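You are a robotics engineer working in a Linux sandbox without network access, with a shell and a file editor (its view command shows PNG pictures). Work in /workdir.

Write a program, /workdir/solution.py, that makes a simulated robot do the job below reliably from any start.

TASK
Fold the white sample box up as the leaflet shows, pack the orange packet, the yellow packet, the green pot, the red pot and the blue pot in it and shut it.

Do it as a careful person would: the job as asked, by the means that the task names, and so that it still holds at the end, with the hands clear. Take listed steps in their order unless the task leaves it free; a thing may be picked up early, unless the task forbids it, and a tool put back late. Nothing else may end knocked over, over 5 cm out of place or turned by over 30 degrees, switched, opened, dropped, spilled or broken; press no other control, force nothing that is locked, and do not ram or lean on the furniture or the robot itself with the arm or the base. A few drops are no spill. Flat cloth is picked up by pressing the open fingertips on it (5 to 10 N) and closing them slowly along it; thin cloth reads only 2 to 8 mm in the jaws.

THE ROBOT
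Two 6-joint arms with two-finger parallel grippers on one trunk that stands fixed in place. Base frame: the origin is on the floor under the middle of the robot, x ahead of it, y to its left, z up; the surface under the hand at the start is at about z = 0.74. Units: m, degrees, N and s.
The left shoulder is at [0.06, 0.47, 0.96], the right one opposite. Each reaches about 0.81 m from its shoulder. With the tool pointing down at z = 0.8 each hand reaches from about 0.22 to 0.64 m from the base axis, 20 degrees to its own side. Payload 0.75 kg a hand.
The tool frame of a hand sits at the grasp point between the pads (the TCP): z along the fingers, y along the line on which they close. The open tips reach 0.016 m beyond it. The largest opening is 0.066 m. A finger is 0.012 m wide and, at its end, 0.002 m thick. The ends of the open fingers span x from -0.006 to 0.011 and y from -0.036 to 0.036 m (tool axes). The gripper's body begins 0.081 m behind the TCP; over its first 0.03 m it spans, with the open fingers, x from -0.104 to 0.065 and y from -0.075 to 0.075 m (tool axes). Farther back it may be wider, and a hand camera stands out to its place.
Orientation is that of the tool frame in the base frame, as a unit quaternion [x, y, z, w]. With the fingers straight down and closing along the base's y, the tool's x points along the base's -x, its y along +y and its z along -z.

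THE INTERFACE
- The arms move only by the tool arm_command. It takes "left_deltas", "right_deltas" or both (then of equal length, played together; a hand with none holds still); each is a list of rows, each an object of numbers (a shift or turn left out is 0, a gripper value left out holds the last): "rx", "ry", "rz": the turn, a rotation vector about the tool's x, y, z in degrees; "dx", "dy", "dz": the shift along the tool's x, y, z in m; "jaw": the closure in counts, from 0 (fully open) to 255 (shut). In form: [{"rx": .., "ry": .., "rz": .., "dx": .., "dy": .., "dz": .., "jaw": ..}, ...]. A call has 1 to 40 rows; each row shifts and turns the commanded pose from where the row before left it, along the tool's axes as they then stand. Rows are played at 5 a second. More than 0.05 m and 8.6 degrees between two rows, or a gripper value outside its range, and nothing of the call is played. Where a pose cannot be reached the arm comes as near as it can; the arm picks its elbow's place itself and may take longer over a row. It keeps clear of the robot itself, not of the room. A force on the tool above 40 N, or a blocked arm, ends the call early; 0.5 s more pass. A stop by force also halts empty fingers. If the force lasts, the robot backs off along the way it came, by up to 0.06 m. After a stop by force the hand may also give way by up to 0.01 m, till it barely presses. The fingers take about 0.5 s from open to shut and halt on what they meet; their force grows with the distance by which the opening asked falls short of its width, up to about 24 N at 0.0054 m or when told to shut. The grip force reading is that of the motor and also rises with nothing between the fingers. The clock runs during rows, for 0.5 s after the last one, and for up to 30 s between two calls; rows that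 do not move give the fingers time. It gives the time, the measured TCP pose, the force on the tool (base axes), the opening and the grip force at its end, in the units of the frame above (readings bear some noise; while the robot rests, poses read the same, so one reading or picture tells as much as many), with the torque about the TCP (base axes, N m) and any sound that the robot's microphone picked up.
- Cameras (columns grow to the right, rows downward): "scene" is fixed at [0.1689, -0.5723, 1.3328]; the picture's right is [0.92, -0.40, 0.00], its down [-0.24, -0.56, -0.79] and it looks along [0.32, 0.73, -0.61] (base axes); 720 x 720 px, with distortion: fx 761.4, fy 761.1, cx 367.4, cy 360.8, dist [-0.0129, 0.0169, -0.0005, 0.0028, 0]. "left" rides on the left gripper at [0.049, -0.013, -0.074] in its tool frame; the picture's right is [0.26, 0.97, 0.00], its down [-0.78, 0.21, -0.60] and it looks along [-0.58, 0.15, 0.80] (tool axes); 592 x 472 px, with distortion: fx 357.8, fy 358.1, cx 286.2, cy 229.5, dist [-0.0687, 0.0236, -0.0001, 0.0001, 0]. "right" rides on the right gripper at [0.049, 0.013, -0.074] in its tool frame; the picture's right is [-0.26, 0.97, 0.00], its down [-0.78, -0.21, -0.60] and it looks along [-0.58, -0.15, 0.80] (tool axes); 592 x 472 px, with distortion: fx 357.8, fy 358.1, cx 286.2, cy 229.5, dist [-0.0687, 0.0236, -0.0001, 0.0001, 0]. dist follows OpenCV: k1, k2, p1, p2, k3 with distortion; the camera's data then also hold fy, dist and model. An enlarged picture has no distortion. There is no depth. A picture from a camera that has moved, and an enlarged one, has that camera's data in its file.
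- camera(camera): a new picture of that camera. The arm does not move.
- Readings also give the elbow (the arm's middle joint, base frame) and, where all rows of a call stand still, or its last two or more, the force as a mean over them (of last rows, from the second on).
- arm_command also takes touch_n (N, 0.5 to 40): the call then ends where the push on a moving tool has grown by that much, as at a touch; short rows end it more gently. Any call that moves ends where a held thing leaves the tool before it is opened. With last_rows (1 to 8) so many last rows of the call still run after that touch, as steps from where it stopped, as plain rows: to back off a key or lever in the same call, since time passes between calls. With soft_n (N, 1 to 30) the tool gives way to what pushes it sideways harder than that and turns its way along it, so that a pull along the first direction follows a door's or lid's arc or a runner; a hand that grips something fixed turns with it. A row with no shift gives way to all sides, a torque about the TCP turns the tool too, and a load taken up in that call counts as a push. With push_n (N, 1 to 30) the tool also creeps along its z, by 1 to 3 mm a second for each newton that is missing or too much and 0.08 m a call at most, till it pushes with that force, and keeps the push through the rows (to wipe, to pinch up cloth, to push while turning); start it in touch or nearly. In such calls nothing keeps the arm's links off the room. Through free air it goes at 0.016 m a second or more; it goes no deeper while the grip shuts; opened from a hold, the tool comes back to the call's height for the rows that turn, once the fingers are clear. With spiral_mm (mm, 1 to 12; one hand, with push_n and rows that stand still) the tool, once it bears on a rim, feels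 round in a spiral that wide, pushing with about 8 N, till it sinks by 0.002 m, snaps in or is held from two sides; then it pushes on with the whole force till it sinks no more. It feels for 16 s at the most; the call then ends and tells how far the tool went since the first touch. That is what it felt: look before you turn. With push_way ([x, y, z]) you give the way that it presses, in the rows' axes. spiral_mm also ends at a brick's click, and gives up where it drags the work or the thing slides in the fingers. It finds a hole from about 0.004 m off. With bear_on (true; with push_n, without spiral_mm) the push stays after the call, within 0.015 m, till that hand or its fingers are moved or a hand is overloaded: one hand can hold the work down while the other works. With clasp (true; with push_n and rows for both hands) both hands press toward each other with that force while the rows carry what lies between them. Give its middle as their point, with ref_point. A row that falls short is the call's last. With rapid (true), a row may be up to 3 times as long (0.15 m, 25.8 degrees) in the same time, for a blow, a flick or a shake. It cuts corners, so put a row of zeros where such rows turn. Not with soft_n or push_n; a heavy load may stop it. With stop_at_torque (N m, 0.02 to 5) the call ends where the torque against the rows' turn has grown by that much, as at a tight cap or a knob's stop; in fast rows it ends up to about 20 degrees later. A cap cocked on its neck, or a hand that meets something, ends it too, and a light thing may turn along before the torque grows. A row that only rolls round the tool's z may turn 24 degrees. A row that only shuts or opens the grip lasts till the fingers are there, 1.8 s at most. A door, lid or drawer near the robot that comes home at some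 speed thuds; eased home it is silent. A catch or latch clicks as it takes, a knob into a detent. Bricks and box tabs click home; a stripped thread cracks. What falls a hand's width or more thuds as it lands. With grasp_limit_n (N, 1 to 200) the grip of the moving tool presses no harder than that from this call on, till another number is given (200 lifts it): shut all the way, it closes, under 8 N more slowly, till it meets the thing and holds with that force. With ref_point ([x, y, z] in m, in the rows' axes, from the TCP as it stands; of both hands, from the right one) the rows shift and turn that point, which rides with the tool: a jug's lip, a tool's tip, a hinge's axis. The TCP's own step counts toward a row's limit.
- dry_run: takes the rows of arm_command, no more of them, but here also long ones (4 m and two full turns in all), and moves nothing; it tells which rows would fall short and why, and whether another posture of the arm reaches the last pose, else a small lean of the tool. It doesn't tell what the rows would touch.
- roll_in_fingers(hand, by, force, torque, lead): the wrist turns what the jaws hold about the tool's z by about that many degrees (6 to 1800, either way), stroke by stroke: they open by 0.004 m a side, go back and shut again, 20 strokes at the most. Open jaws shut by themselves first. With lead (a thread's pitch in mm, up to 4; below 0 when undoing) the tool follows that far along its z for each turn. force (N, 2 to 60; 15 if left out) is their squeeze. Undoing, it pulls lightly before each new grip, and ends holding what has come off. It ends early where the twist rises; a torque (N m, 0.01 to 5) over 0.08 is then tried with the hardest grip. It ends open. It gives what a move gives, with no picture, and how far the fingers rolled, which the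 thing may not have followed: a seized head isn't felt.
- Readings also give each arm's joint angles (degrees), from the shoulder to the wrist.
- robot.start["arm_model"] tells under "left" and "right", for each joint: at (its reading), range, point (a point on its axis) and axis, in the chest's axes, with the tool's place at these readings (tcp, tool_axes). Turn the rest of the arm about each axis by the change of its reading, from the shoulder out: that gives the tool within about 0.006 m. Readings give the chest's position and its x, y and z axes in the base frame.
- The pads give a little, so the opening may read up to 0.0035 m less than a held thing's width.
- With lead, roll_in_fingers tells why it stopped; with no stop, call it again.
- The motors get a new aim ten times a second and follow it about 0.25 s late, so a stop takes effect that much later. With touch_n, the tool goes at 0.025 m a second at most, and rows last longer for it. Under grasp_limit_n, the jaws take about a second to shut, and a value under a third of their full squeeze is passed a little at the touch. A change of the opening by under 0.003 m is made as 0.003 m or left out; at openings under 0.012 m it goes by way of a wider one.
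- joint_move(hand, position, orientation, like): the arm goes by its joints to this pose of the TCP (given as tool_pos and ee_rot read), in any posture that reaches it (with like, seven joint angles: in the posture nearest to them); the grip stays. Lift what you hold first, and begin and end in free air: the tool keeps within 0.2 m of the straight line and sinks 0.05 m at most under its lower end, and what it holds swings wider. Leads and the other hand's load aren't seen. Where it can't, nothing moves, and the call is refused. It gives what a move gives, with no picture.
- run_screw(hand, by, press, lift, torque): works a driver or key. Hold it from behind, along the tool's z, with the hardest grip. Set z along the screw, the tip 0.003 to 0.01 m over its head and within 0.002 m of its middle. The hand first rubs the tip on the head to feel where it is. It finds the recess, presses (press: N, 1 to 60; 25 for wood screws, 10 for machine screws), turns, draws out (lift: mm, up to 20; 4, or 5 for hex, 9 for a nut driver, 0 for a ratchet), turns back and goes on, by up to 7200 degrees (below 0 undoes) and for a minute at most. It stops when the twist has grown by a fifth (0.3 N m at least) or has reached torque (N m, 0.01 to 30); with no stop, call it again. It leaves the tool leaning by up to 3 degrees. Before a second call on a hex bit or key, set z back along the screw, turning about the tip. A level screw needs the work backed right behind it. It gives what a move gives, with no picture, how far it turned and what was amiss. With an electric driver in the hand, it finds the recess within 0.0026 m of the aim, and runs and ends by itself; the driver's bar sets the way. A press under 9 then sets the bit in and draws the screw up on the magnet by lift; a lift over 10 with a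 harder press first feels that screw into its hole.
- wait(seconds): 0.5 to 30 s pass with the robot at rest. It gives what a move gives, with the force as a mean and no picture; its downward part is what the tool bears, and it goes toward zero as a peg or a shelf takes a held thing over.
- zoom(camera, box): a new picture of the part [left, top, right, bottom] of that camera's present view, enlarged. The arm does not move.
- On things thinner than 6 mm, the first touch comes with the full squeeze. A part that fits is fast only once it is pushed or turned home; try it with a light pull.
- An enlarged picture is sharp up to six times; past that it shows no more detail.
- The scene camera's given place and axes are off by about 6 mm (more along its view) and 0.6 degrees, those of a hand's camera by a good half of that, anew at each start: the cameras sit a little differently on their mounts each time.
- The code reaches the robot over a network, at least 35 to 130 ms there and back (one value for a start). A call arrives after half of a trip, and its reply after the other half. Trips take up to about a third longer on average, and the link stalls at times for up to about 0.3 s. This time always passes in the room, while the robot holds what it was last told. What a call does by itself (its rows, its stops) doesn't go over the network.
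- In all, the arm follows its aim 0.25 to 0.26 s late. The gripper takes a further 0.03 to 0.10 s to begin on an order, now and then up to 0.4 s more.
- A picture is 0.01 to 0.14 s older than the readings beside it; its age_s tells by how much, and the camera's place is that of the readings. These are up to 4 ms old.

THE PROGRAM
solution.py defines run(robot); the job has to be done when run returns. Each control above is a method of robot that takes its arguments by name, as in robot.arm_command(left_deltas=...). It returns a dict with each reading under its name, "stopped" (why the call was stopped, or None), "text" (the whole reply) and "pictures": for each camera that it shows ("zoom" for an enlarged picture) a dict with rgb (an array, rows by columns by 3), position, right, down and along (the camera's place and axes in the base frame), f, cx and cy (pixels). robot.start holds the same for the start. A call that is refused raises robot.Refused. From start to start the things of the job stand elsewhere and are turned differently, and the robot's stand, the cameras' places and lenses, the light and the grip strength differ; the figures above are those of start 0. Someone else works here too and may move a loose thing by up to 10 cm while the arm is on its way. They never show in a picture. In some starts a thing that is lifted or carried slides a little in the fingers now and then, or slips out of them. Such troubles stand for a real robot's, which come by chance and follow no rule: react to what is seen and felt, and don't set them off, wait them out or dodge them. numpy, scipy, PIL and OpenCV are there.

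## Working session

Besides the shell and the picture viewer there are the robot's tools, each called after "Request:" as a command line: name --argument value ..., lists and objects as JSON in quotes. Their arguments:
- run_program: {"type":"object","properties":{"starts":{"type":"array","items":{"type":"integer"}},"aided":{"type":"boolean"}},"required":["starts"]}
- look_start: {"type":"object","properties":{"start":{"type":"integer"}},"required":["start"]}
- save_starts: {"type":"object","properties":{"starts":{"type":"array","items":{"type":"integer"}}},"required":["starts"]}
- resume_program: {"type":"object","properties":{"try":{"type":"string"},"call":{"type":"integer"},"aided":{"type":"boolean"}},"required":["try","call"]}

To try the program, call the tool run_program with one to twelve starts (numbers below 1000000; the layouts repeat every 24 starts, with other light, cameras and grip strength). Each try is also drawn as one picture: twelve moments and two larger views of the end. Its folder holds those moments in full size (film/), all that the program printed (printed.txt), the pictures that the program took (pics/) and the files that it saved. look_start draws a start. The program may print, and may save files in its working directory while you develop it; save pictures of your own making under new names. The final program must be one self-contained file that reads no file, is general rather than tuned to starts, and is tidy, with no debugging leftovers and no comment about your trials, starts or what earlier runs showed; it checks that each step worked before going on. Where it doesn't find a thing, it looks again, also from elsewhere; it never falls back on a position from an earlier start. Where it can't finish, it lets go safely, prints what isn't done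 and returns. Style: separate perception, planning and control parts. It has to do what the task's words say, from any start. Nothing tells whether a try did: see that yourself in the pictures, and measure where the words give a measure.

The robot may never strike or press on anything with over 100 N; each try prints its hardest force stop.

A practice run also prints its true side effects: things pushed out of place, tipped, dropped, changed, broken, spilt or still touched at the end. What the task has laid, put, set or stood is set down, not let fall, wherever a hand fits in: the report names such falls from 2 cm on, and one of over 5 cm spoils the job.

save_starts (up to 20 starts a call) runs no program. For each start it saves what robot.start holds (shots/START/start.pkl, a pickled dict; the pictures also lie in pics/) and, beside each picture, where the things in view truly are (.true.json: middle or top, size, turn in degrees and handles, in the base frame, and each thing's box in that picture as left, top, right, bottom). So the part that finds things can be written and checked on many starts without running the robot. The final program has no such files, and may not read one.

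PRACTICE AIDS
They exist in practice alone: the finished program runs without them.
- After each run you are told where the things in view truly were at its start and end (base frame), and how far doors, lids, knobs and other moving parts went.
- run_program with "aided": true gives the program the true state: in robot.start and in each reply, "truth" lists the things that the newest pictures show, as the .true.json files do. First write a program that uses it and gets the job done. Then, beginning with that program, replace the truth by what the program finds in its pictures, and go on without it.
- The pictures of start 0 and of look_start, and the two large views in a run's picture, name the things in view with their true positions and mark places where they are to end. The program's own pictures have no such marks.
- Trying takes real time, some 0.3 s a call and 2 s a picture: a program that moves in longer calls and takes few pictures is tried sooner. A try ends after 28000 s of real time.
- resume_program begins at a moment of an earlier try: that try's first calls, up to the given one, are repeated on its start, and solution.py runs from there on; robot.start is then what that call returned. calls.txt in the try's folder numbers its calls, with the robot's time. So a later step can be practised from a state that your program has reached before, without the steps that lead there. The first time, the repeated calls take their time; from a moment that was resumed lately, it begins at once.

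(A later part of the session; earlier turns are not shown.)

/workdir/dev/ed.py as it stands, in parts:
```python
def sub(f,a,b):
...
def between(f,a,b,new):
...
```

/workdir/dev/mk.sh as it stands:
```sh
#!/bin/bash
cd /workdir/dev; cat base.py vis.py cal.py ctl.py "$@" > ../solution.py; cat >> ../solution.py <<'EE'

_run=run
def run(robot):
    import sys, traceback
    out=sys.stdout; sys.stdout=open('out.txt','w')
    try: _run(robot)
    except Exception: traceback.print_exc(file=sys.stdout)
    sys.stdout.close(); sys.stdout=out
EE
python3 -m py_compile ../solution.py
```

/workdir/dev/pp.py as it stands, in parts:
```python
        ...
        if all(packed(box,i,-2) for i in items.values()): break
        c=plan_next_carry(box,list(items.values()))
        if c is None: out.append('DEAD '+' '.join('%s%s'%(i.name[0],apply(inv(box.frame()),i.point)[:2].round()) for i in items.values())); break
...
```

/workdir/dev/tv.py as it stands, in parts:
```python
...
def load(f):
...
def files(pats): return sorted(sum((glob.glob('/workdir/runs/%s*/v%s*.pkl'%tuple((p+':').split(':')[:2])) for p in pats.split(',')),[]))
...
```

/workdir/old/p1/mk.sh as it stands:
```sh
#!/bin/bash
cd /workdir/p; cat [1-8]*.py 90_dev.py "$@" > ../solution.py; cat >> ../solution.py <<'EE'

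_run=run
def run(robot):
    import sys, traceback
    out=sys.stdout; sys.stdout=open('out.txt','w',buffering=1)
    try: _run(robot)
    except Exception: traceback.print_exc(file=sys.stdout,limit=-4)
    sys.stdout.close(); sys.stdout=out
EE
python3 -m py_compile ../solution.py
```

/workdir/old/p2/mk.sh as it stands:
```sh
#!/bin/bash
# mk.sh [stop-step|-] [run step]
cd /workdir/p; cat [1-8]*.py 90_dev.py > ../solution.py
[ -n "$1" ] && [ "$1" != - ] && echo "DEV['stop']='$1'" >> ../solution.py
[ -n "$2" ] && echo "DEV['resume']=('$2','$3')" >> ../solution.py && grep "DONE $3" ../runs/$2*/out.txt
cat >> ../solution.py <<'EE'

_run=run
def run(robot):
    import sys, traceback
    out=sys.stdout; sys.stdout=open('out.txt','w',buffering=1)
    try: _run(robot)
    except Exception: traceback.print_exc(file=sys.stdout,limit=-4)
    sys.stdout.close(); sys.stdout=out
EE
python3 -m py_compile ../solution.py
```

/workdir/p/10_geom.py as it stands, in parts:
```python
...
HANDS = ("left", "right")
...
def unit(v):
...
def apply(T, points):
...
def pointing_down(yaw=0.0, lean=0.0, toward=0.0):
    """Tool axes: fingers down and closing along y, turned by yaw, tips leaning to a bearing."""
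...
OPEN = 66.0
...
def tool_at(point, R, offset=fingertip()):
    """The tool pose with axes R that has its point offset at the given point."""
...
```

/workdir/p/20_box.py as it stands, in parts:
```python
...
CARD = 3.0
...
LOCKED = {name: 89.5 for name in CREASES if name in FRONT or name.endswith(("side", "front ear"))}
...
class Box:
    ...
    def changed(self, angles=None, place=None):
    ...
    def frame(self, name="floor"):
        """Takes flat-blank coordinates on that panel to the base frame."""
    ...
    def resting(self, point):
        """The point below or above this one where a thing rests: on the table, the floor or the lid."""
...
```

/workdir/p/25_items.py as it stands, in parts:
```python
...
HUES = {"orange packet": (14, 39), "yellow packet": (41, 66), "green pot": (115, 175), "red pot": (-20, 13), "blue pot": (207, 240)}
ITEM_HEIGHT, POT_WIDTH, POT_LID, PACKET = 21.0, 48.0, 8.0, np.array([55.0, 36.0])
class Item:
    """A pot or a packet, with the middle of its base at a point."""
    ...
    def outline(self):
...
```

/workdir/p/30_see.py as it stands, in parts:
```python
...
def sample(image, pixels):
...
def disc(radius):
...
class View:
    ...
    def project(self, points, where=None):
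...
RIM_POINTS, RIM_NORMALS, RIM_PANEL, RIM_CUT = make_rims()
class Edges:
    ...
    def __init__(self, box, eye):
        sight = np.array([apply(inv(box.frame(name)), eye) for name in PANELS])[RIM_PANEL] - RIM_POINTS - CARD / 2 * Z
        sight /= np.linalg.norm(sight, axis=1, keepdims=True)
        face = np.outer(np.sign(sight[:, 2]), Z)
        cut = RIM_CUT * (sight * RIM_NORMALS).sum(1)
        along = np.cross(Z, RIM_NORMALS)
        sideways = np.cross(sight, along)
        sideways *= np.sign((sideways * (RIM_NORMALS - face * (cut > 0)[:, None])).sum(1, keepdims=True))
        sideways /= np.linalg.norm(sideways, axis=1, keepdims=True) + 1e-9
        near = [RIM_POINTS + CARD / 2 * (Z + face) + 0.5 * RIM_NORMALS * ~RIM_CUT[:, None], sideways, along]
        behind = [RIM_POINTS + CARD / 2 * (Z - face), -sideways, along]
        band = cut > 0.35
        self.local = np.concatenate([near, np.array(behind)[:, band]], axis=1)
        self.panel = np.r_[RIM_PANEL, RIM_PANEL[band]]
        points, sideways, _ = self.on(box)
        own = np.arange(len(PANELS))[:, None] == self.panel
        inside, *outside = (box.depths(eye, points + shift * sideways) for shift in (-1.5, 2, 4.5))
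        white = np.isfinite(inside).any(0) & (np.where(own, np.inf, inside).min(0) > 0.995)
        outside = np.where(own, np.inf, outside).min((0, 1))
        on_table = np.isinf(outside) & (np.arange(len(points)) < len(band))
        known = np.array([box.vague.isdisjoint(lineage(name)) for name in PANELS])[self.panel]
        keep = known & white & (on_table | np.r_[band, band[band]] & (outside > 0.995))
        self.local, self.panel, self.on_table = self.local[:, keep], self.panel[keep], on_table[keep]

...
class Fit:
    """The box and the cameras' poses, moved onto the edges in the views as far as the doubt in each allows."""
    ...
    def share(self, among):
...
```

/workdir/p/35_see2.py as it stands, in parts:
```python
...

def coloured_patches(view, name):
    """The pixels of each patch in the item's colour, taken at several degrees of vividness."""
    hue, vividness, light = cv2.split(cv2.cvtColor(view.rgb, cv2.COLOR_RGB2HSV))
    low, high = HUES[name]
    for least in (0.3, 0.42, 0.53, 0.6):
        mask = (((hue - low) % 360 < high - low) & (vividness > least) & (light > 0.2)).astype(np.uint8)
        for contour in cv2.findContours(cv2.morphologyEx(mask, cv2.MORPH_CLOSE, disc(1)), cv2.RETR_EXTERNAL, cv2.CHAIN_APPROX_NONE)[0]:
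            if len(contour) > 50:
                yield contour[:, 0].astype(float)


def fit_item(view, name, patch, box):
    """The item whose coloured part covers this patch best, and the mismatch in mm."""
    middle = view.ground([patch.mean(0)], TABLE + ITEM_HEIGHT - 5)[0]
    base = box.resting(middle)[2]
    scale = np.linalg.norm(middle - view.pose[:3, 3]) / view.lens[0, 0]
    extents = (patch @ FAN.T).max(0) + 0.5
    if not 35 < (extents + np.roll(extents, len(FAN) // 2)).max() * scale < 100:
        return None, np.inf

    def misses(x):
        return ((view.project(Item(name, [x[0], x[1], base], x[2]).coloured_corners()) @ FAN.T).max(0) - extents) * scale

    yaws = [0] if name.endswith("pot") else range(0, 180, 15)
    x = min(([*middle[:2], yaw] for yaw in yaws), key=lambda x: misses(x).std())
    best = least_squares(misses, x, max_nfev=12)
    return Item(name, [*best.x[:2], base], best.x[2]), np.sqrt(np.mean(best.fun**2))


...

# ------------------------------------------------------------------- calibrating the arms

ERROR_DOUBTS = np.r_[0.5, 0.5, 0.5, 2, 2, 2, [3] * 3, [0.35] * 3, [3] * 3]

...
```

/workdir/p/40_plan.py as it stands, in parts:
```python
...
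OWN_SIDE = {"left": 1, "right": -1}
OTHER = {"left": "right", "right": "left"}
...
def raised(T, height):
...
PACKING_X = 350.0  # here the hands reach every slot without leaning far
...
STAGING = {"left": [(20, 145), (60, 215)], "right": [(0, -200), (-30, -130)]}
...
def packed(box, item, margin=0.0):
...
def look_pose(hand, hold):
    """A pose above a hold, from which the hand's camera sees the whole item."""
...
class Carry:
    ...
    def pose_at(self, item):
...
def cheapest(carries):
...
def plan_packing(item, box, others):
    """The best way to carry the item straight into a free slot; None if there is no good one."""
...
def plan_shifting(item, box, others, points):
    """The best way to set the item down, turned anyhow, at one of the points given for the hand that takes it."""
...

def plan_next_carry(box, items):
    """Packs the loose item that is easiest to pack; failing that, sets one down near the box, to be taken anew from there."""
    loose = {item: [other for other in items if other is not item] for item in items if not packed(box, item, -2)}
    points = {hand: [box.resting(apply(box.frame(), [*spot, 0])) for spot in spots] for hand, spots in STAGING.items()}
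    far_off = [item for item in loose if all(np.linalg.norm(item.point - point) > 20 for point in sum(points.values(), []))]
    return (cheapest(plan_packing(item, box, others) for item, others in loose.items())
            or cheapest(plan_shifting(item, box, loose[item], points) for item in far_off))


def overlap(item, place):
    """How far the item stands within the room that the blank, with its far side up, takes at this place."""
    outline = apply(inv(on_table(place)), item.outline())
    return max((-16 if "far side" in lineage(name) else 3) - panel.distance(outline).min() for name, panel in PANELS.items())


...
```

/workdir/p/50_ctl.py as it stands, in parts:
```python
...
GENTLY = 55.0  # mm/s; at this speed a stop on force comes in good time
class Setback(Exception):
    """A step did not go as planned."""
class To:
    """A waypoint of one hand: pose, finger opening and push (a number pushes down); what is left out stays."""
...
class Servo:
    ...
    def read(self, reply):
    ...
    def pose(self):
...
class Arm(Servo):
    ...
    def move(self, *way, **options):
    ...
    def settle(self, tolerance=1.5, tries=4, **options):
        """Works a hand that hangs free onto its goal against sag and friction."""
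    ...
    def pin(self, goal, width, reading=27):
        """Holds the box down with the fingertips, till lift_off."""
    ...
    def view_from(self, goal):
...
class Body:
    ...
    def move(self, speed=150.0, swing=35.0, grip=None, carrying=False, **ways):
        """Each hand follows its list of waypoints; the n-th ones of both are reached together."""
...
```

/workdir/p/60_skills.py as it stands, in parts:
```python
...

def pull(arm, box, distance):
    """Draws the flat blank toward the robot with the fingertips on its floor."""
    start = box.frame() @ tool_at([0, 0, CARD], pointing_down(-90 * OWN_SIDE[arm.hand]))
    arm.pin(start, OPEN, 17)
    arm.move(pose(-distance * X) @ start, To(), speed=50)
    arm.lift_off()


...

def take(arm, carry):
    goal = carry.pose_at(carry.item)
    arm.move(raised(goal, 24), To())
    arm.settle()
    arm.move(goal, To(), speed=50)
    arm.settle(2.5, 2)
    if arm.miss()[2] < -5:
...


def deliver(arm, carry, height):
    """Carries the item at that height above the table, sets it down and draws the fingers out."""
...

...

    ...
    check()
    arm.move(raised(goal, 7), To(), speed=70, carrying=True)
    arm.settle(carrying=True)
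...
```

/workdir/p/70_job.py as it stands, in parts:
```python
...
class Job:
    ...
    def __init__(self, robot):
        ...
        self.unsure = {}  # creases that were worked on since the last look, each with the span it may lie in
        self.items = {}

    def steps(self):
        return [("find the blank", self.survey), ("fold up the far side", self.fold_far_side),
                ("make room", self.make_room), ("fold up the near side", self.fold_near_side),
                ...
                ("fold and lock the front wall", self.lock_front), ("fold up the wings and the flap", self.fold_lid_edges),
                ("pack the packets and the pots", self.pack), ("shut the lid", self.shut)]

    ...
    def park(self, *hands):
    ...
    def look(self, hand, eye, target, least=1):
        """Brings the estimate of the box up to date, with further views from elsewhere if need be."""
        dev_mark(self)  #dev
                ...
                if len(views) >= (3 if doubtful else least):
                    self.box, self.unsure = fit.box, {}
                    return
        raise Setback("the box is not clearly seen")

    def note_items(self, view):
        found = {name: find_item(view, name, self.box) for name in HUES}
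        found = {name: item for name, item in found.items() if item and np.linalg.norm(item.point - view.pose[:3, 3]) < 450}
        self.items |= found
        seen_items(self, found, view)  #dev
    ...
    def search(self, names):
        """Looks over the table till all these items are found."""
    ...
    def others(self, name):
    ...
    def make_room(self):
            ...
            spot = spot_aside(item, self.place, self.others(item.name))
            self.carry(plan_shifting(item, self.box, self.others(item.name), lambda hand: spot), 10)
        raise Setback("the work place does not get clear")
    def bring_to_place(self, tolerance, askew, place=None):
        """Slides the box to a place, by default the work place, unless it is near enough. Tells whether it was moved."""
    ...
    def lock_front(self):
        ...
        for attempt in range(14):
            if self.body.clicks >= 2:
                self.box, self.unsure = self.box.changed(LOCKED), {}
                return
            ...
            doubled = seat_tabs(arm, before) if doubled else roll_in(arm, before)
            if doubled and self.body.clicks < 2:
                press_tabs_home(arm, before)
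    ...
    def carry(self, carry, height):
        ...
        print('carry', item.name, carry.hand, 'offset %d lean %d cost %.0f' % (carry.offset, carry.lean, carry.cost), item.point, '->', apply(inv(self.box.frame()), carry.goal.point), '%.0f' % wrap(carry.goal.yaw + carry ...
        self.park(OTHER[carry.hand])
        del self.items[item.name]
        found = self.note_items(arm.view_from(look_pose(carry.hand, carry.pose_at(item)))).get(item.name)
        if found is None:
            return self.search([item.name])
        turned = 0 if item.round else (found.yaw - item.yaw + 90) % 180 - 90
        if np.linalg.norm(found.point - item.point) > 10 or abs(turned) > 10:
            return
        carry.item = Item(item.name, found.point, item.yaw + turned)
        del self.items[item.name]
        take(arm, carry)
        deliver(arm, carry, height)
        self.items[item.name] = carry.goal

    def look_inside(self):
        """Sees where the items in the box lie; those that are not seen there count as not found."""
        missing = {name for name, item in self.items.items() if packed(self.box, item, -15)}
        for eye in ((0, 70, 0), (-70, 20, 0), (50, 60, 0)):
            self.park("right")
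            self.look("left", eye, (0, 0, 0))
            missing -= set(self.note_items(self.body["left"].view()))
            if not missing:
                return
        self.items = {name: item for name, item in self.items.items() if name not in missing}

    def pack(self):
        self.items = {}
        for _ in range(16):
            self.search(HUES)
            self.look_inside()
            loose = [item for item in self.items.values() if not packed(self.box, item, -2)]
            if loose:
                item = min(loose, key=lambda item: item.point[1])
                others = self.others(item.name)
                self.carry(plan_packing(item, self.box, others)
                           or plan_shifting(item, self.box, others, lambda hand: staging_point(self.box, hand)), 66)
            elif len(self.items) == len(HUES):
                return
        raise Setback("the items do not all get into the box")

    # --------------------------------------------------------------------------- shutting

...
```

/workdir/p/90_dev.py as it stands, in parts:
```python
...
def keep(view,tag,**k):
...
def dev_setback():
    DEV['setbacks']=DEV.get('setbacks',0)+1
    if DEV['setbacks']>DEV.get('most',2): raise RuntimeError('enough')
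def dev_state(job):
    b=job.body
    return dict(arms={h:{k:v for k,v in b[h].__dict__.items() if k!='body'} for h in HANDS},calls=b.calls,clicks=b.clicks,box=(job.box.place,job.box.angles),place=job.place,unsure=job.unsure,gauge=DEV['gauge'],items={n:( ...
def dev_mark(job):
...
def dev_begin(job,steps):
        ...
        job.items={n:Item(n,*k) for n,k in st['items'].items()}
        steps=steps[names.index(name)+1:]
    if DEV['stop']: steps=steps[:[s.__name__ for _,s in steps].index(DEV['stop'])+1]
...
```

```bash
cd /workdir/p; cat > /tmp/e.py <<'EOF'
exec(open('/workdir/dev/ed.py').read())
between('40_plan.py','''def plan_next_carry''','''def overlap''','''def plan_next_carry(box, items, stowed):
    """Packs the loose item that is easiest to pack, or sets one down near the box, to be taken anew from there."""
    loose = {item: [other for other in items if other is not item] for item in items if item.name not in stowed}
    direct = cheapest(plan_packing(item, box, others) for item, others in loose.items())
    if direct and direct.cost < 22:
        return direct
    points = {hand: [box.resting(apply(box.frame(), [*spot, 0])) for spot in spots] for hand, spots in STAGING.items()}
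    far_off = [item for item in loose if all(np.linalg.norm(item.point - point) > 20 for point in sum(points.values(), []))]
    return cheapest(plan_shifting(item, box, loose[item], points) for item in far_off) or direct


''')
between('35_see2.py','''def coloured_patches''','''def fit_item''','''def coloured(view, name, least):
    """The mask of all that has the item's colour and is at least so vivid."""
    hue, vividness, light = cv2.split(cv2.cvtColor(view.rgb, cv2.COLOR_RGB2HSV))
    low, high = HUES[name]
    return (((hue - low) % 360 < high - low) & (vividness > least) & (light > 0.2)).astype(np.uint8)


def coloured_patches(view, name):
    """The outline of each patch in the item's colour, taken at several degrees of vividness."""
    for least in (0.3, 0.42, 0.53, 0.6):
        mask = cv2.morphologyEx(coloured(view, name, least), cv2.MORPH_CLOSE, disc(1))
        for contour in cv2.findContours(mask, cv2.RETR_EXTERNAL, cv2.CHAIN_APPROX_NONE)[0]:
            if len(contour) > 50:
                yield contour[:, 0].astype(float)


def still_there(view, item):
    """Whether the rim of the item's top shows where it should, as far as the fingers leave it in sight."""
    pixels = view.project(item.point + 0.9 * (item.outline() - item.point) + ITEM_HEIGHT * Z)
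    slack = 3.5 * view.lens[0, 0] / np.linalg.norm(view.pose[:3, 3] - item.point)
    in_sight = sample(view.clear, pixels) > 0.99
    shown = sample(cv2.dilate(coloured(view, item.name, 0.5), disc(slack)).astype(np.float32), pixels) > 0.5
    print('   still', in_sight.mean().round(2), shown[in_sight].mean().round(2))  #dev
    return in_sight.mean() > 0.2 and shown[in_sight].mean() > 0.8


''')
between('60_skills.py','''def take(arm''','''    arm.move(goal, To(), speed=50)''','''def reach_for(arm, carry):
    """Brings the open fingers to just above the item."""
    arm.move(To(raised(carry.pose_at(carry.item), 24), carry.opening), To(), speed=GENTLY)
    arm.settle()


def take(arm, carry):
    goal = carry.pose_at(carry.item)
''')
sub('60_skills.py','''    arm.move(goal, To(), speed=50)
    arm.settle(2.5, 2)''','''    arm.move(goal, To(), speed=35)
    arm.settle(2.5, 2)''')
sub('60_skills.py','''    arm.move(raised(goal, 7), To(), speed=70, carrying=True)''','''    arm.move(raised(goal, 7), To(), speed=40, carrying=True)''')
between('60_skills.py','''def pull(arm''','''    arm.pin(start, OPEN, 17)''','''def pull(arm, box, distance, v=0.0):
    """Draws the box toward the robot, with the fingertips on a flat part of it."""
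    start = box.frame() @ tool_at([0, v, CARD], pointing_down(-90 * OWN_SIDE[arm.hand]))
''')
sub('70_job.py','''        self.items = {}

    def steps''','''        self.items = {}
        self.stowed = set()  # items that were set down in the box, and were seen to lie well there

    def steps''')
sub('70_job.py','''                ("pack the packets and the pots", self.pack), ("shut the lid", self.shut)]''','''                ("draw the box near", self.draw_near), ("pack the packets and the pots", self.pack), ("shut the lid", self.shut)]

    @property
    def locked(self):
        return self.body.clicks >= 2''')
sub('70_job.py','''            if self.body.clicks >= 2:
                self.box, self''','''            if self.locked:
                self.box, self''')
sub('70_job.py','''if doubled and self.body.clicks < 2:''','''if doubled and not self.locked:''')
sub('70_job.py','''                    self.box, self.unsure = fit.box, {}
                    return
''','''                    self.box, self.unsure = fit.box.changed(LOCKED if self.locked else {}), {}
                    return views[-1]
''')
sub('70_job.py','''with further views from elsewhere if need be."""''','''with further views from elsewhere if need be. Gives the last view."""''')
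sub('70_job.py','''        found = {name: item for name, item in found.items() if item and np.linalg.norm(item.point - view.pose[:3, 3]) < 450}
''','''        found = {name: item for name, item in found.items() if item and well_seen(view, item)}
''')
sub('35_see2.py','''

# ------------------------------------------------------------------- calibrating''','''

def well_seen(view, item):
    """Whether the item is seen from near and steeply enough for its place to be trusted."""
    sight = view.pose[:3, 3] - item.point
    return np.linalg.norm(sight) < 450 and unit(sight)[2] > 0.5


# ------------------------------------------------------------------- calibrating''')
sub('70_job.py','''            self.carry(plan_shifting(item, self.box, self.others(item.name), lambda hand: spot), 10)''','''            self.carry(plan_shifting(item, self.box, self.others(item.name), dict.fromkeys(HANDS, [spot])), 10)''')
between('70_job.py','''        self.park(OTHER[carry.hand])
        del self.items''','''    # --------------------------------------------------------------------------- shutting''','''        self.park(OTHER[carry.hand])
        overhead = look_pose(carry.hand, carry.pose_at(item))
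        view = arm.view_from(overhead)
        del self.items[item.name]
        found = self.note_items(view).get(item.name) or (item if still_there(view, item) else None)
        if found is None:
            return self.search([item.name])
        turned = 0 if item.round else (found.yaw - item.yaw + 90) % 180 - 90
        if np.linalg.norm(found.point - item.point) > 6 or abs(turned) > 8:
            return
        carry.item = Item(item.name, found.point, item.yaw + turned)
        self.items.pop(item.name, None)
        reach_for(arm, carry)
        view = arm.view()
        keep(view, 'hover', truth=self.body.reply.get('truth'), box=(self.box.place, self.box.angles))  #dev
        if not still_there(view, carry.item):
            arm.move(overhead)
            return self.search([item.name])
        take(arm, carry)
        deliver(arm, carry, height)
        self.items[item.name] = carry.goal
        if packed(self.box, carry.goal):
            self.stowed.add(item.name)

    def look_inside(self):
        """Sees where the items in the box lie; those that are not seen there count as not found."""
        missing = set(self.stowed)
        self.park("right")
        for eye in ((0, 70, 0), (-70, 20, 0), (50, 60, 0)):
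            missing -= set(self.note_items(self.look("left", eye, (0, 0, 0))))
            if not missing:
                break
        self.items = {name: item for name, item in self.items.items() if name not in missing}
        self.stowed = {name for name in self.stowed - missing if packed(self.box, self.items[name], -2)}

    def draw_near(self):
        self.place[0] = PACKING_X
        self.bring_to_place(6, 2.5)
        self.items = {}

    def pack(self):
        for _ in range(20):
            self.look_inside()
            if len(self.stowed) == len(HUES):
                return
            self.search(HUES)
            carry = plan_next_carry(self.box, self.items.values(), self.stowed)
            if carry is None and self.box.place[0] > PACKING_X - 30:
                self.park("left")
                pull(self.body["right"], self.box, 22, -118)
                self.box = self.box.changed(place=self.box.place - [22, 0, 0])
            else:
                self.carry(carry, 60)
        raise Setback("the items do not all get into the box")

''')
sub('70_job.py','''                return
        raise Setback("the box is not clearly seen")''','''                return
        raise Setback("the box is not clearly seen")''') if 0 else None
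s=open('/workdir/p/90_dev.py').read()
s=s.replace("items={n:(i.point,i.yaw) for n,i in job.items.items()})","items={n:(i.point,i.yaw) for n,i in job.items.items()},stowed=job.stowed)")
s=s.replace("        steps=steps[names.index(name)+1:]","        job.stowed=st.get('stowed',set()); steps=steps[names.index(name)+1:]")
s=s.replace("DEV.get('most',2)","DEV.get('most',3)")
open('/workdir/p/90_dev.py','w').write(s)
EOF
python3 /tmp/e.py; ./mk.sh - r; sed -i 's/plan_next_carry(box,list(items.values()))/plan_next_carry(box,list(items.values()),{i.name for i in items.values() if packed(box,i,-2)})/' ../dev/pp.py
```

```text
(no output)
```

Request:
resume_program --try "074_start6" --call 453 --aided true

```text
start 6: the program ran to its end; ended at 1779 s after 425 calls; force stops 0; side effects: none; picture: runs/077_start6/film.png
truly, at the start (base frame, m): white sample box middle [0.389, 0.011, 0.741], turned -177.0 degrees; orange packet middle [0.598, -0.048, 0.75], turned -99.0 degrees; white sample box inside top [0.389, 0.01, 0.743], turned -177.0 degrees; yellow packet middle [0.607, -0.196, 0.75], turned -97.0 degrees; green pot middle [0.554, 0.194, 0.75], turned -89.0 degrees; red pot middle [0.6, 0.108, 0.75], turned -102.0 degrees; blue pot middle [0.596, 0.031, 0.75], turned -80.0 degrees; white sample box wall top middle [0.382, 0.144, 0.741], turned to -0.0 degrees (shut 90.0, open 0.0); white sample box inner wall middle [0.38, 0.171, 0.741], turned to 0.0 degrees (shut 90.0, open 0.0); white sample box front wall middle [0.383, 0.117, 0.741], turned to -0.0 degrees (shut 90.0, open 0.0); white sample box right front ear middle [0.258, 0.112, 0.741], turned to -0.0 degrees (shut 90.0, open 0.0); white sample box back wall middle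 [0.395, -0.094, 0.741], turned to -0.0 degrees (shut 90.0, open 0.0); white sample box right back ear middle [0.27, -0.101, 0.741], turned to 0.0 degrees (shut 90.0, open 0.0); white sample box lid middle [0.401, -0.195, 0.741], turned to 0.0 degrees (shut 90.0, open 0.0); white sample box right lid wing middle [0.286, -0.204, 0.741], turned to 0.0 degrees (shut 90.0, open 0.0); white sample box right side middle [0.264, 0.004, 0.741], turned to 0.0 degrees (shut 90.0, open 0.0)
truly, at the end (base frame, m): white sample box middle [0.34, 0.007, 0.741], turned 179.0 degrees; white sample box inside top [0.34, 0.005, 0.743], turned 179.0 degrees; white sample box lid middle [0.34, 0.0, 0.789], turned to 93.2 degrees (shut 90.0, open 0.0); white sample box wall top middle [0.341, 0.085, 0.789], turned to 91.8 degrees (shut 90.0, open 0.0); white sample box right lid wing middle [0.244, 0.004, 0.77], turned to 93.2 degrees (shut 90.0, open 0.0); white sample box right side middle [0.238, 0.008, 0.766], turned to 89.7 degrees (shut 90.0, open 0.0); white sample box right back ear middle [0.264, -0.071, 0.766], turned to 89.4 degrees (shut 90.0, open 0.0); white sample box right front ear middle [0.268, 0.086, 0.766], turned to 89.6 degrees (shut 90.0, open 0.0); white sample box lid flap middle [0.341, 0.077, 0.768], turned to 86.5 degrees (shut 90.0, open 0.0); white sample box inner wall middle [0.341, 0.081, 0.766], turned to 87.4 degrees (shut 90.0, open 0.0); white sample box back wall middle [0.339, -0.076, 0.766], turned to 87.4 degrees (shut 90.0, open 0.0); white sample box front wall middle [0.341, 0.089, 0.766], turned to 89.4 degrees (shut 90.0, open 0.0); white sample box left lid wing middle [0.437, 0.001, 0.77], turned to 88.7 degrees (shut 90.0, open 0.0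); white sample box left side middle [0.441, 0.005, 0.766], turned to 89.7 degrees (shut 90.0, open 0.0); small red t-shirt middle [0.476, 0.505, 0.742], its own corners (two of the hem, then the upper outer ends) [[0.244, 0.339, 0.742], [0.244, 0.672, 0.742], [0.591, 0.758, 0.743], [0.591, 0.253, 0.743]], the middle of its top edge [0.679, 0.505, 0.742], 100% lying open
truly, parts that move: white sample box wall top turns from 90 (shut) to 0 (open) degrees: -0 at the start, -0 to 91.8 on the way, 91.8 at the end; white sample box inner wall turns from 90 (shut) to 0 (open) degrees: 0 at the start, 0 to 88.4 on the way, 87.4 at the end; white sample box front wall turns from 90 (shut) to 0 (open) degrees: -0 at the start, -0 to 89.4 on the way, 89.4 at the end; white sample box right front ear turns from 90 (shut) to 0 (open) degrees: -0 at the start, -0 to 89.6 on the way, 89.6 at the end; white sample box back wall turns from 90 (shut) to 0 (open) degrees: -0 at the start, -0.3 to 90.6 on the way, 87.4 at the end; white sample box right back ear turns from 90 (shut) to 0 (open) degrees: 0 at the start, 0 to 91.3 on the way, 89.4 at the end; white sample box lid turns from 90 (shut) to 0 (open) degrees: 0 at the start, -0.3 to 94.9 on the way, 93.2 at the end; white sample box right lid wing turns from 90 (shut) to 0 (open) degrees: 0 at the start, 0 to 158.9 on the way, 93.2 at the end
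```

```bash
cd /workdir; python3 dev/lg.py 077_start6 'resume' 'zzz' 'LOOK|DONE|SETB|TEXT|carry|still|Err|take|set |top|line|lift|up |ajar|home|push|pin |^  \. [0-9]' 150
```

```text
LOOK 001 r m454 325 0.83 [386 12 3] err [-0.3 0 -0.1] 
LOOK 002 r m474 327 0.85 [386 12 3] err [-0.6 -0.2 -0.1] ?WN=27(18)
LOOK 003 r m474 573 0.84 [386 13 3] err [-0.6 0.1 -0.2] *WN=17(18)
LOOK 004 r m492 332 0.87 [386 13 3] err [-0.4 -0.4 -0.2] *WN=51(50)
LOOK 005 r m506 325 0.85 [386 13 3] err [-0.2 0.3 -0.2] *WN=94(94)
LOOK 006 r m508 285 0.83 [386 13 3] err [-0.1 0.1 -0.2] 
LOOK 007 r m530 291 0.84 [386 13 3] err [-0.7 -0.3 0] *WF=19(18)
LOOK 008 r m546 293 0.85 [384 12 3] err [-0.2 0.3 -0.2] *WF=48(47)
LOOK 009 r m565 301 0.89 [384 11 3] err [0 0 -0.3] *WF=89(89)
LOOK 010 r m567 124 1.00 [384 10 3] err [0.1 -0.4 -0.1] 
LOOK 011 r m587 124 1.00 [384 12 3] err [-0.1 -0.8 -0.1] ?FL=17(17)
LOOK 012 r m587 380 0.94 [384 12 3] err [-0.1 -0.6 -0.1] *FL=16(17)
LOOK 013 r m607 118 0.97 [385 13 3] err [0.9 -0.5 -0.3] *FL=46(48)
LOOK 014 r m622 122 0.92 [385 12 3] err [0.6 -0.4 -0.2] *FL=81(82)
LOOK 015 r m624 198 0.71 [385 13 3] err [-0.1 0.2 -0.1] *EFB=88(88) *ENB=89(89)
== DONE fold_lid_edges call 626 t 0 real 520
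LOOK 016 l m627 235 0.91 [384 14 3] err [-0.3 1.3 -0.1] 
LOOK 017 l m639 235 0.91 [349 14 0] err [-0.3 0.7 0] *SF=88(89)
== DONE draw_near call 641 t 0 real 549
LOOK 018 l m641 229 0.91 [349 14 0] err [0.1 0.6 -0.1] 
carry green pot left offset 315 lean 0 cost 1 [557.5 198.74 740] -> [-58 22 3] -0
 still 1.0 0.92
 . take 48 l tip [-5.4 3.6 1] miss [4 -2 6] F [2 -2 1] w44.7 g7 SF=89 FW=89 IW=88 WT=91 FL=82 EFB=88 @345,11,2,0
 . set l tip [-1.7 -0.1 6.7] miss [1 1 -1] F [1 1 1] w44.7 g8 WN=94 WF=89 @345,11,2,0
LOOK 025 l m673 223 0.92 [349 14 0] err [-0.1 0.7 -0.2] 
carry red pot left offset 315 lean 24 cost 6 [605.98 112.57 740] -> [58 22 3] -0
 still 0.92 1.0
 . take 48 l tip [3.1 -1.9 7.7] miss [-1 0 -1] F [-2 1 2] w47.1 g7 @345,11,2,0
 . set l tip [1.9 -2.5 7.7] miss [0 1 -2] F [0 5 2] w47.1 g7 @345,11,2,0
LOOK 029 l m691 230 0.94 [349 14 0] err [0 0.6 -0.1] 
carry yellow packet right offset 0 lean 24 cost 8 [614.31 -192.93 740] -> [34 -35 3] -0
 still 1.0 1.0
 . take 36 r tip [3.3 -1.1 7.6] miss [-1 1 0] F [-3 5 2] w35.1 g7 @345,11,2,0
 . set r tip [3.6 1.4 9.3] miss [-1 -1 -4] F [-3 -5 5] w35.1 g7 ENB=89 SN=89 @345,11,1,0
LOOK 033 l m709 233 0.96 [349 14 0] err [-0.1 0.6 -0.2] 
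carry blue pot left offset 300 lean 36 cost 10 [601.86 35.8 740] -> [20 145 0] -21
 still 0.81 0.0
LOOK 038 l m722 229 0.94 [349 14 0] err [0.1 0.9 -0.2] 
carry blue pot left offset 345 lean 24 cost 10 [611.51 123.83 740] -> [0 24 3] -0
 still 0.97 1.0
 . take 48 l tip [2 0.1 5.6] miss [0 -1 2] F [3 -1 1] w46.5 g4 @345,11,1,0
 . set l tip [3.1 0.2 7.4] miss [-1 -1 -2] F [0 0 1] w46.5 g5 @345,11,1,0
LOOK 042 l m744 229 0.93 [349 15 0] err [0 0.7 -0.1] 
carry orange packet right offset -24 lean 42 cost 34 [602.56 -42.6 740] -> [0 -200 3] -33
 still 1.0 1.0
 . take 36 r tip [5.6 -3.2 11.1] miss [-1 1 -3] F [-3 4 4] w37.2 g6 @344,12,1,0
 . set r tip [4.8 -0.9 9.3] miss [0 -1 -2] F [-2 -5 5] w35.7 g6 @344,12,1,0
LOOK 046 l m763 227 0.93 [349 15 0] err [0 0.7 -0.1] 
carry orange packet right offset 180 lean 0 cost 5 [346.84 -183.32 743] -> [-32 -35 3] -0
 still 1.0 1.0
 . take 36 r tip [2 3.1 4.9] miss [0 -3 2] F [-1 -1 4] w35.1 g7 @344,12,1,0
 . set r tip [1.9 0.2 5.6] miss [0 0 0] F [3 6 6] w35.1 g7 @344,12,1,0
LOOK 050 l m786 232 0.94 [349 15 0] err [0.1 0.6 -0.1] 
== DONE pack call 788 t 0 real 805
LOOK 052 r m789 169 0.96 [349 14 0] err [0.5 -0.3 -0.1] 
 . pin l tip [-0.4 74.3 54.1] miss [0 0 0] F [1 -1 25] w39.9 g0 @344,12,2,0
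 . lift75 r tip [-46 -127.5 219.5] miss [-4 5 0] F [1 -5 0] w2.1 g21 FL=39 LID=12 @344,13,2,-1
LOOK 053 r m807 171 0.92 [348 15 0] err [-0.2 0 0.1] *BW=23(23) *FL=79(80)
 . pin l tip [-0.8 75.3 54.1] miss [1 -1 1] F [3 -4 27] w39.6 g0 FL=80 @343,13,2,-1
 . up r tip [3.3 -64.5 162.9] miss [-3 0 1] F [-2 -4 1] w49.5 g0 @343,13,2,-1
 . ajar r tip [2.9 -25.6 99.2] miss [-3 -2 -3] F [-3 -4 4] w49.5 g0 LID=51 BW=90 @343,13,1,-1
 . 65 l tip [1.5 112.8 76.1] miss [-1 0 -2] F [1 0 -3] w39.6 g0 LID=73 @343,13,1,-1
 . 65 r tip [-2.1 -34.4 70.2] miss [2 4 4] F [1 1 3] w49.5 g0 @343,13,1,-1
 . push l tip [0.3 72.2 73.8] miss [0 0 0] F [-3 3 0] w39.6 g0 FL=92 LID=80 BW=86 @343,12,1,0
 . push r tip [-2 -36.8 68.3] miss [2 7 5] F [1 0 2] w49.5 g0 @343,12,1,0
 . 73 l tip [-4.7 70 63.6] miss [5 3 0] F [1 0 2] w39.9 g0 LID=87 @343,12,1,0
 . 73 r tip [-0.1 -26.6 63.2] miss [0 -2 2] F [0 0 1] w49.5 g0 @343,12,1,0
 . 81 l tip [-4.7 70.2 60.1] miss [5 4 -1] F [1 0 2] w39.6 g0 LID=95 FL=85 @339,5,1,-1
 . 81 r tip [-2.9 -28.7 54.6] miss [3 2 3] F [1 3 6] w49.5 g0 @339,5,1,-1
 . home r tip [-2.6 -26.3 54.3] miss [3 1 -6] F [-7 -9 31] w49.5 g0 LID=92 BW=91 EFB=91 FL=88 @339,5,1,-1
LOOK 058 r m842 134 0.56 LOST [346 13 -1] err [1.8 3.8 -0.5] *BW=80(87) ?LID=99(93)
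LOOK 059 r m842 104 0.50 LOST [346 6 0] err [1.7 -3.3 0] ?BW=100(87) *LID=76(93)
LOOK 060 r m842 136 0.60 LOST [348 10 0] err [3.7 0.6 0.4] *BW=84(87) ?LID=97(93)
SETBACK 848 the box is not clearly seen
LOOK 061 r m852 135 0.58 LOST [346 12 -1] err [1.6 3.3 -0.6] *BW=80(87) ?LID=98(93)
LOOK 062 r m852 110 0.52 LOST [346 6 0] err [1.8 -3.5 0] ?BW=100(87) *LID=76(93)
LOOK 063 r m852 131 0.54 LOST [348 10 0] err [3.4 0.5 0.4] ?BW=84(87) ?LID=93(93)
SETBACK 858 the box is not clearly seen
LOOK 064 r m862 145 0.57 LOST [346 12 -1] err [1.8 3.1 -1.2] *BW=82(87) *LID=97(93)
LOOK 065 r m862 103 0.48 LOST [346 6 0] err [1.4 -2.9 -0.1] ?BW=100(87) *LID=76(93)
LOOK 066 r m862 153 0.67 LOST [348 10 0] err [3.2 0.6 0.4] *BW=84(87) ?LID=99(93)
SETBACK 868 the box is not clearly seen
LOOK 067 r m872 132 0.55 LOST [346 13 -1] err [1.9 3.5 -0.8] *BW=81(87) ?LID=98(93)
LOOK 068 r m872 123 0.54 LOST [346 6 -1] err [1.5 -3 -0.3] ?BW=101(87) *LID=76(93)
LOOK 069 r m872 140 0.62 LOST [348 10 0] err [3.8 0.5 0.4] *BW=84(87) ?LID=97(93)
SETBACK 878 the box is not clearly seen
 File "solution.py", line 1901, in attempt
 File "solution.py", line 1866, in shut
 File "solution.py", line 1614, in look
 File "solution.py", line 2005, in run
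 File "solution.py", line 1916, in run
 File "solution.py", line 1906, in attempt
 File "solution.py", line 1974, in dev_setback
 if DEV['setbacks']>DEV.get('most',3): raise RuntimeError('enough')
RuntimeError: enough
```

```bash
cd /workdir; python3 dev/tv.py show 077_start6:055,077_start6:056,077_start6:057,077_start6:058,077_start6:059,077_start6:060 0.85; ls runs/077_start6/s05*
```

```text
runs/077_start6/s050_look.jpg
runs/077_start6/s051_items.jpg
runs/077_start6/s052_look.jpg
runs/077_start6/s053_look.jpg
runs/077_start6/s054_g65.jpg
runs/077_start6/s055_gpush.jpg
runs/077_start6/s056_g73.jpg
runs/077_start6/s057_g81.jpg
runs/077_start6/s058_look.jpg
runs/077_start6/s059_look.jpg
```

View /workdir/a.jpg

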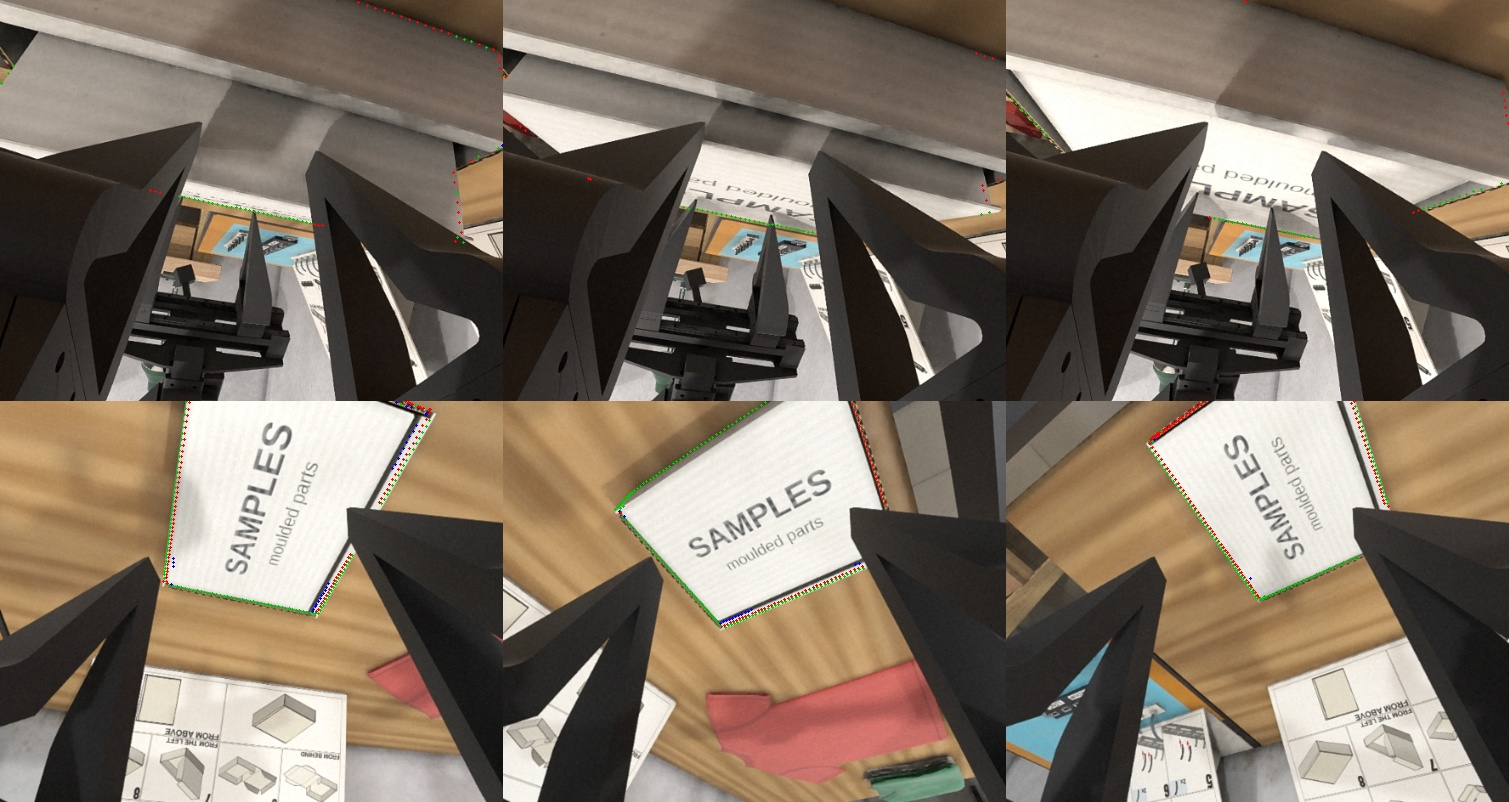

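```bash
cd /workdir; cat > /tmp/t.py <<'EOF'
import sys; sys.argv=['x']; __name__='m'
exec(open('/workdir/dev/tv.py').read())
src=open('/workdir/p/30_see.py').read()
old="near = [RIM_POINTS + CARD / 2 * (Z + face) + 0.5 * RIM_NORMALS * ~RIM_CUT[:, None], sideways, along]"
assert old in src
V=[load(f) for f in files('077_start6:001,077_start6:015,077_start6:016,077_start6:050,077_start6:052,077_start6:058,077_start6:059,077_start6:060,073_start6:016,073_start6:018,072_start11:018,072_start11:013')]
for r in (None,1.0,1.5,2.0):
    exec(src if r is None else src.replace(old,"near = [RIM_POINTS + CARD / 2 * Z + np.where(RIM_CUT[:, None], CARD / 2 * face, %f * sideways), sideways, along]"%r))
    out=[]
    for view,tb,prior,P,d in V:
        F=Fit([view],tb,(4,4,1.5),(0.7,0.15),{},(5,3,2)); out.append('%d/%.2f/%.1f'%(F.good.sum(),F.share(F.on_table),np.abs(F.box.place-tb.place)[:2].max()))
    print(r,*out)
EOF
python3 /tmp/t.py
```

```text
None 195/0.96/0.5 211/0.90/0.3 74/0.52/0.6 60/0.87/0.4 318/0.81/0.7 196/0.71/0.4 236/0.91/1.1 230/0.93/0.9 166/0.97/0.5 112/0.54/2.6 144/0.71/2.3 92/0.43/2.2
1.0 194/0.98/0.5 202/0.85/0.3 124/0.87/0.6 100/0.91/0.3 369/0.95/0.8 235/0.89/0.5 233/0.89/1.1 231/0.94/0.9 156/0.89/0.5 177/0.85/2.3 163/0.80/1.3 176/0.82/2.9
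1.5 195/0.97/0.5 211/0.89/0.3 130/0.91/0.1 101/0.92/0.5 367/0.95/0.3 237/0.89/0.5 233/0.92/1.1 227/0.94/0.9 156/0.89/0.5 186/0.90/1.6 226/0.93/2.3 177/0.82/1.6
2.0 195/0.97/0.5 213/0.89/0.3 37/0.76/0.4 29/0.93/2.3 240/0.74/0.9 139/0.88/0.5 233/0.93/1.1 227/0.94/0.9 154/0.94/0.6 65/0.69/4.4 78/0.86/2.4 44/0.60/1.4
```

```bash
cd /workdir; ls; ls p; wc -l p/*.py; ls runs | tail -20; cat p/mk.sh
```

```text
__pycache__
a.jpg
a.png
b.png
dev
m0.jpg
m1.jpg
m2.jpg
m3.jpg
old
p
pics
runs
shots
solution.py
start0
x
10_geom.py
20_box.py
25_items.py
30_see.py
35_see2.py
40_plan.py
50_ctl.py
60_skills.py
70_job.py
90_dev.py
mk.sh
   147 p/10_geom.py
   120 p/20_box.py
    30 p/25_items.py
   237 p/30_see.py
   103 p/35_see2.py
   327 p/40_plan.py
   268 p/50_ctl.py
   301 p/60_skills.py
   388 p/70_job.py
    77 p/90_dev.py
  1998 total
064_start6
065_start6
066_start6
067_start6
068_start6
069_start6
070_start11
070_start21
071_start11
071_start19
071_start21
071_start6
072_start11
072_start21
072_start6
073_start6
074_start6
075_start6
076_start6
077_start6
#!/bin/bash
# mk.sh [stop-step|-] [r]
cd /workdir/p; cat [1-8]*.py 90_dev.py > ../solution.py
[ -n "$1" ] && [ "$1" != - ] && echo "DEV['stop']='$1'" >> ../solution.py
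[ -n "$2" ] && echo "DEV['resume']=True" >> ../solution.py
cat >> ../solution.py <<'EE'

_run=run
def run(robot):
    import sys, traceback
    out=sys.stdout; sys.stdout=open('out.txt','w',buffering=1)
    try: _run(robot)
    except Exception: traceback.print_exc(file=sys.stdout,limit=-4)
    sys.stdout.close(); sys.stdout=out
EE
python3 -m py_compile ../solution.py
```

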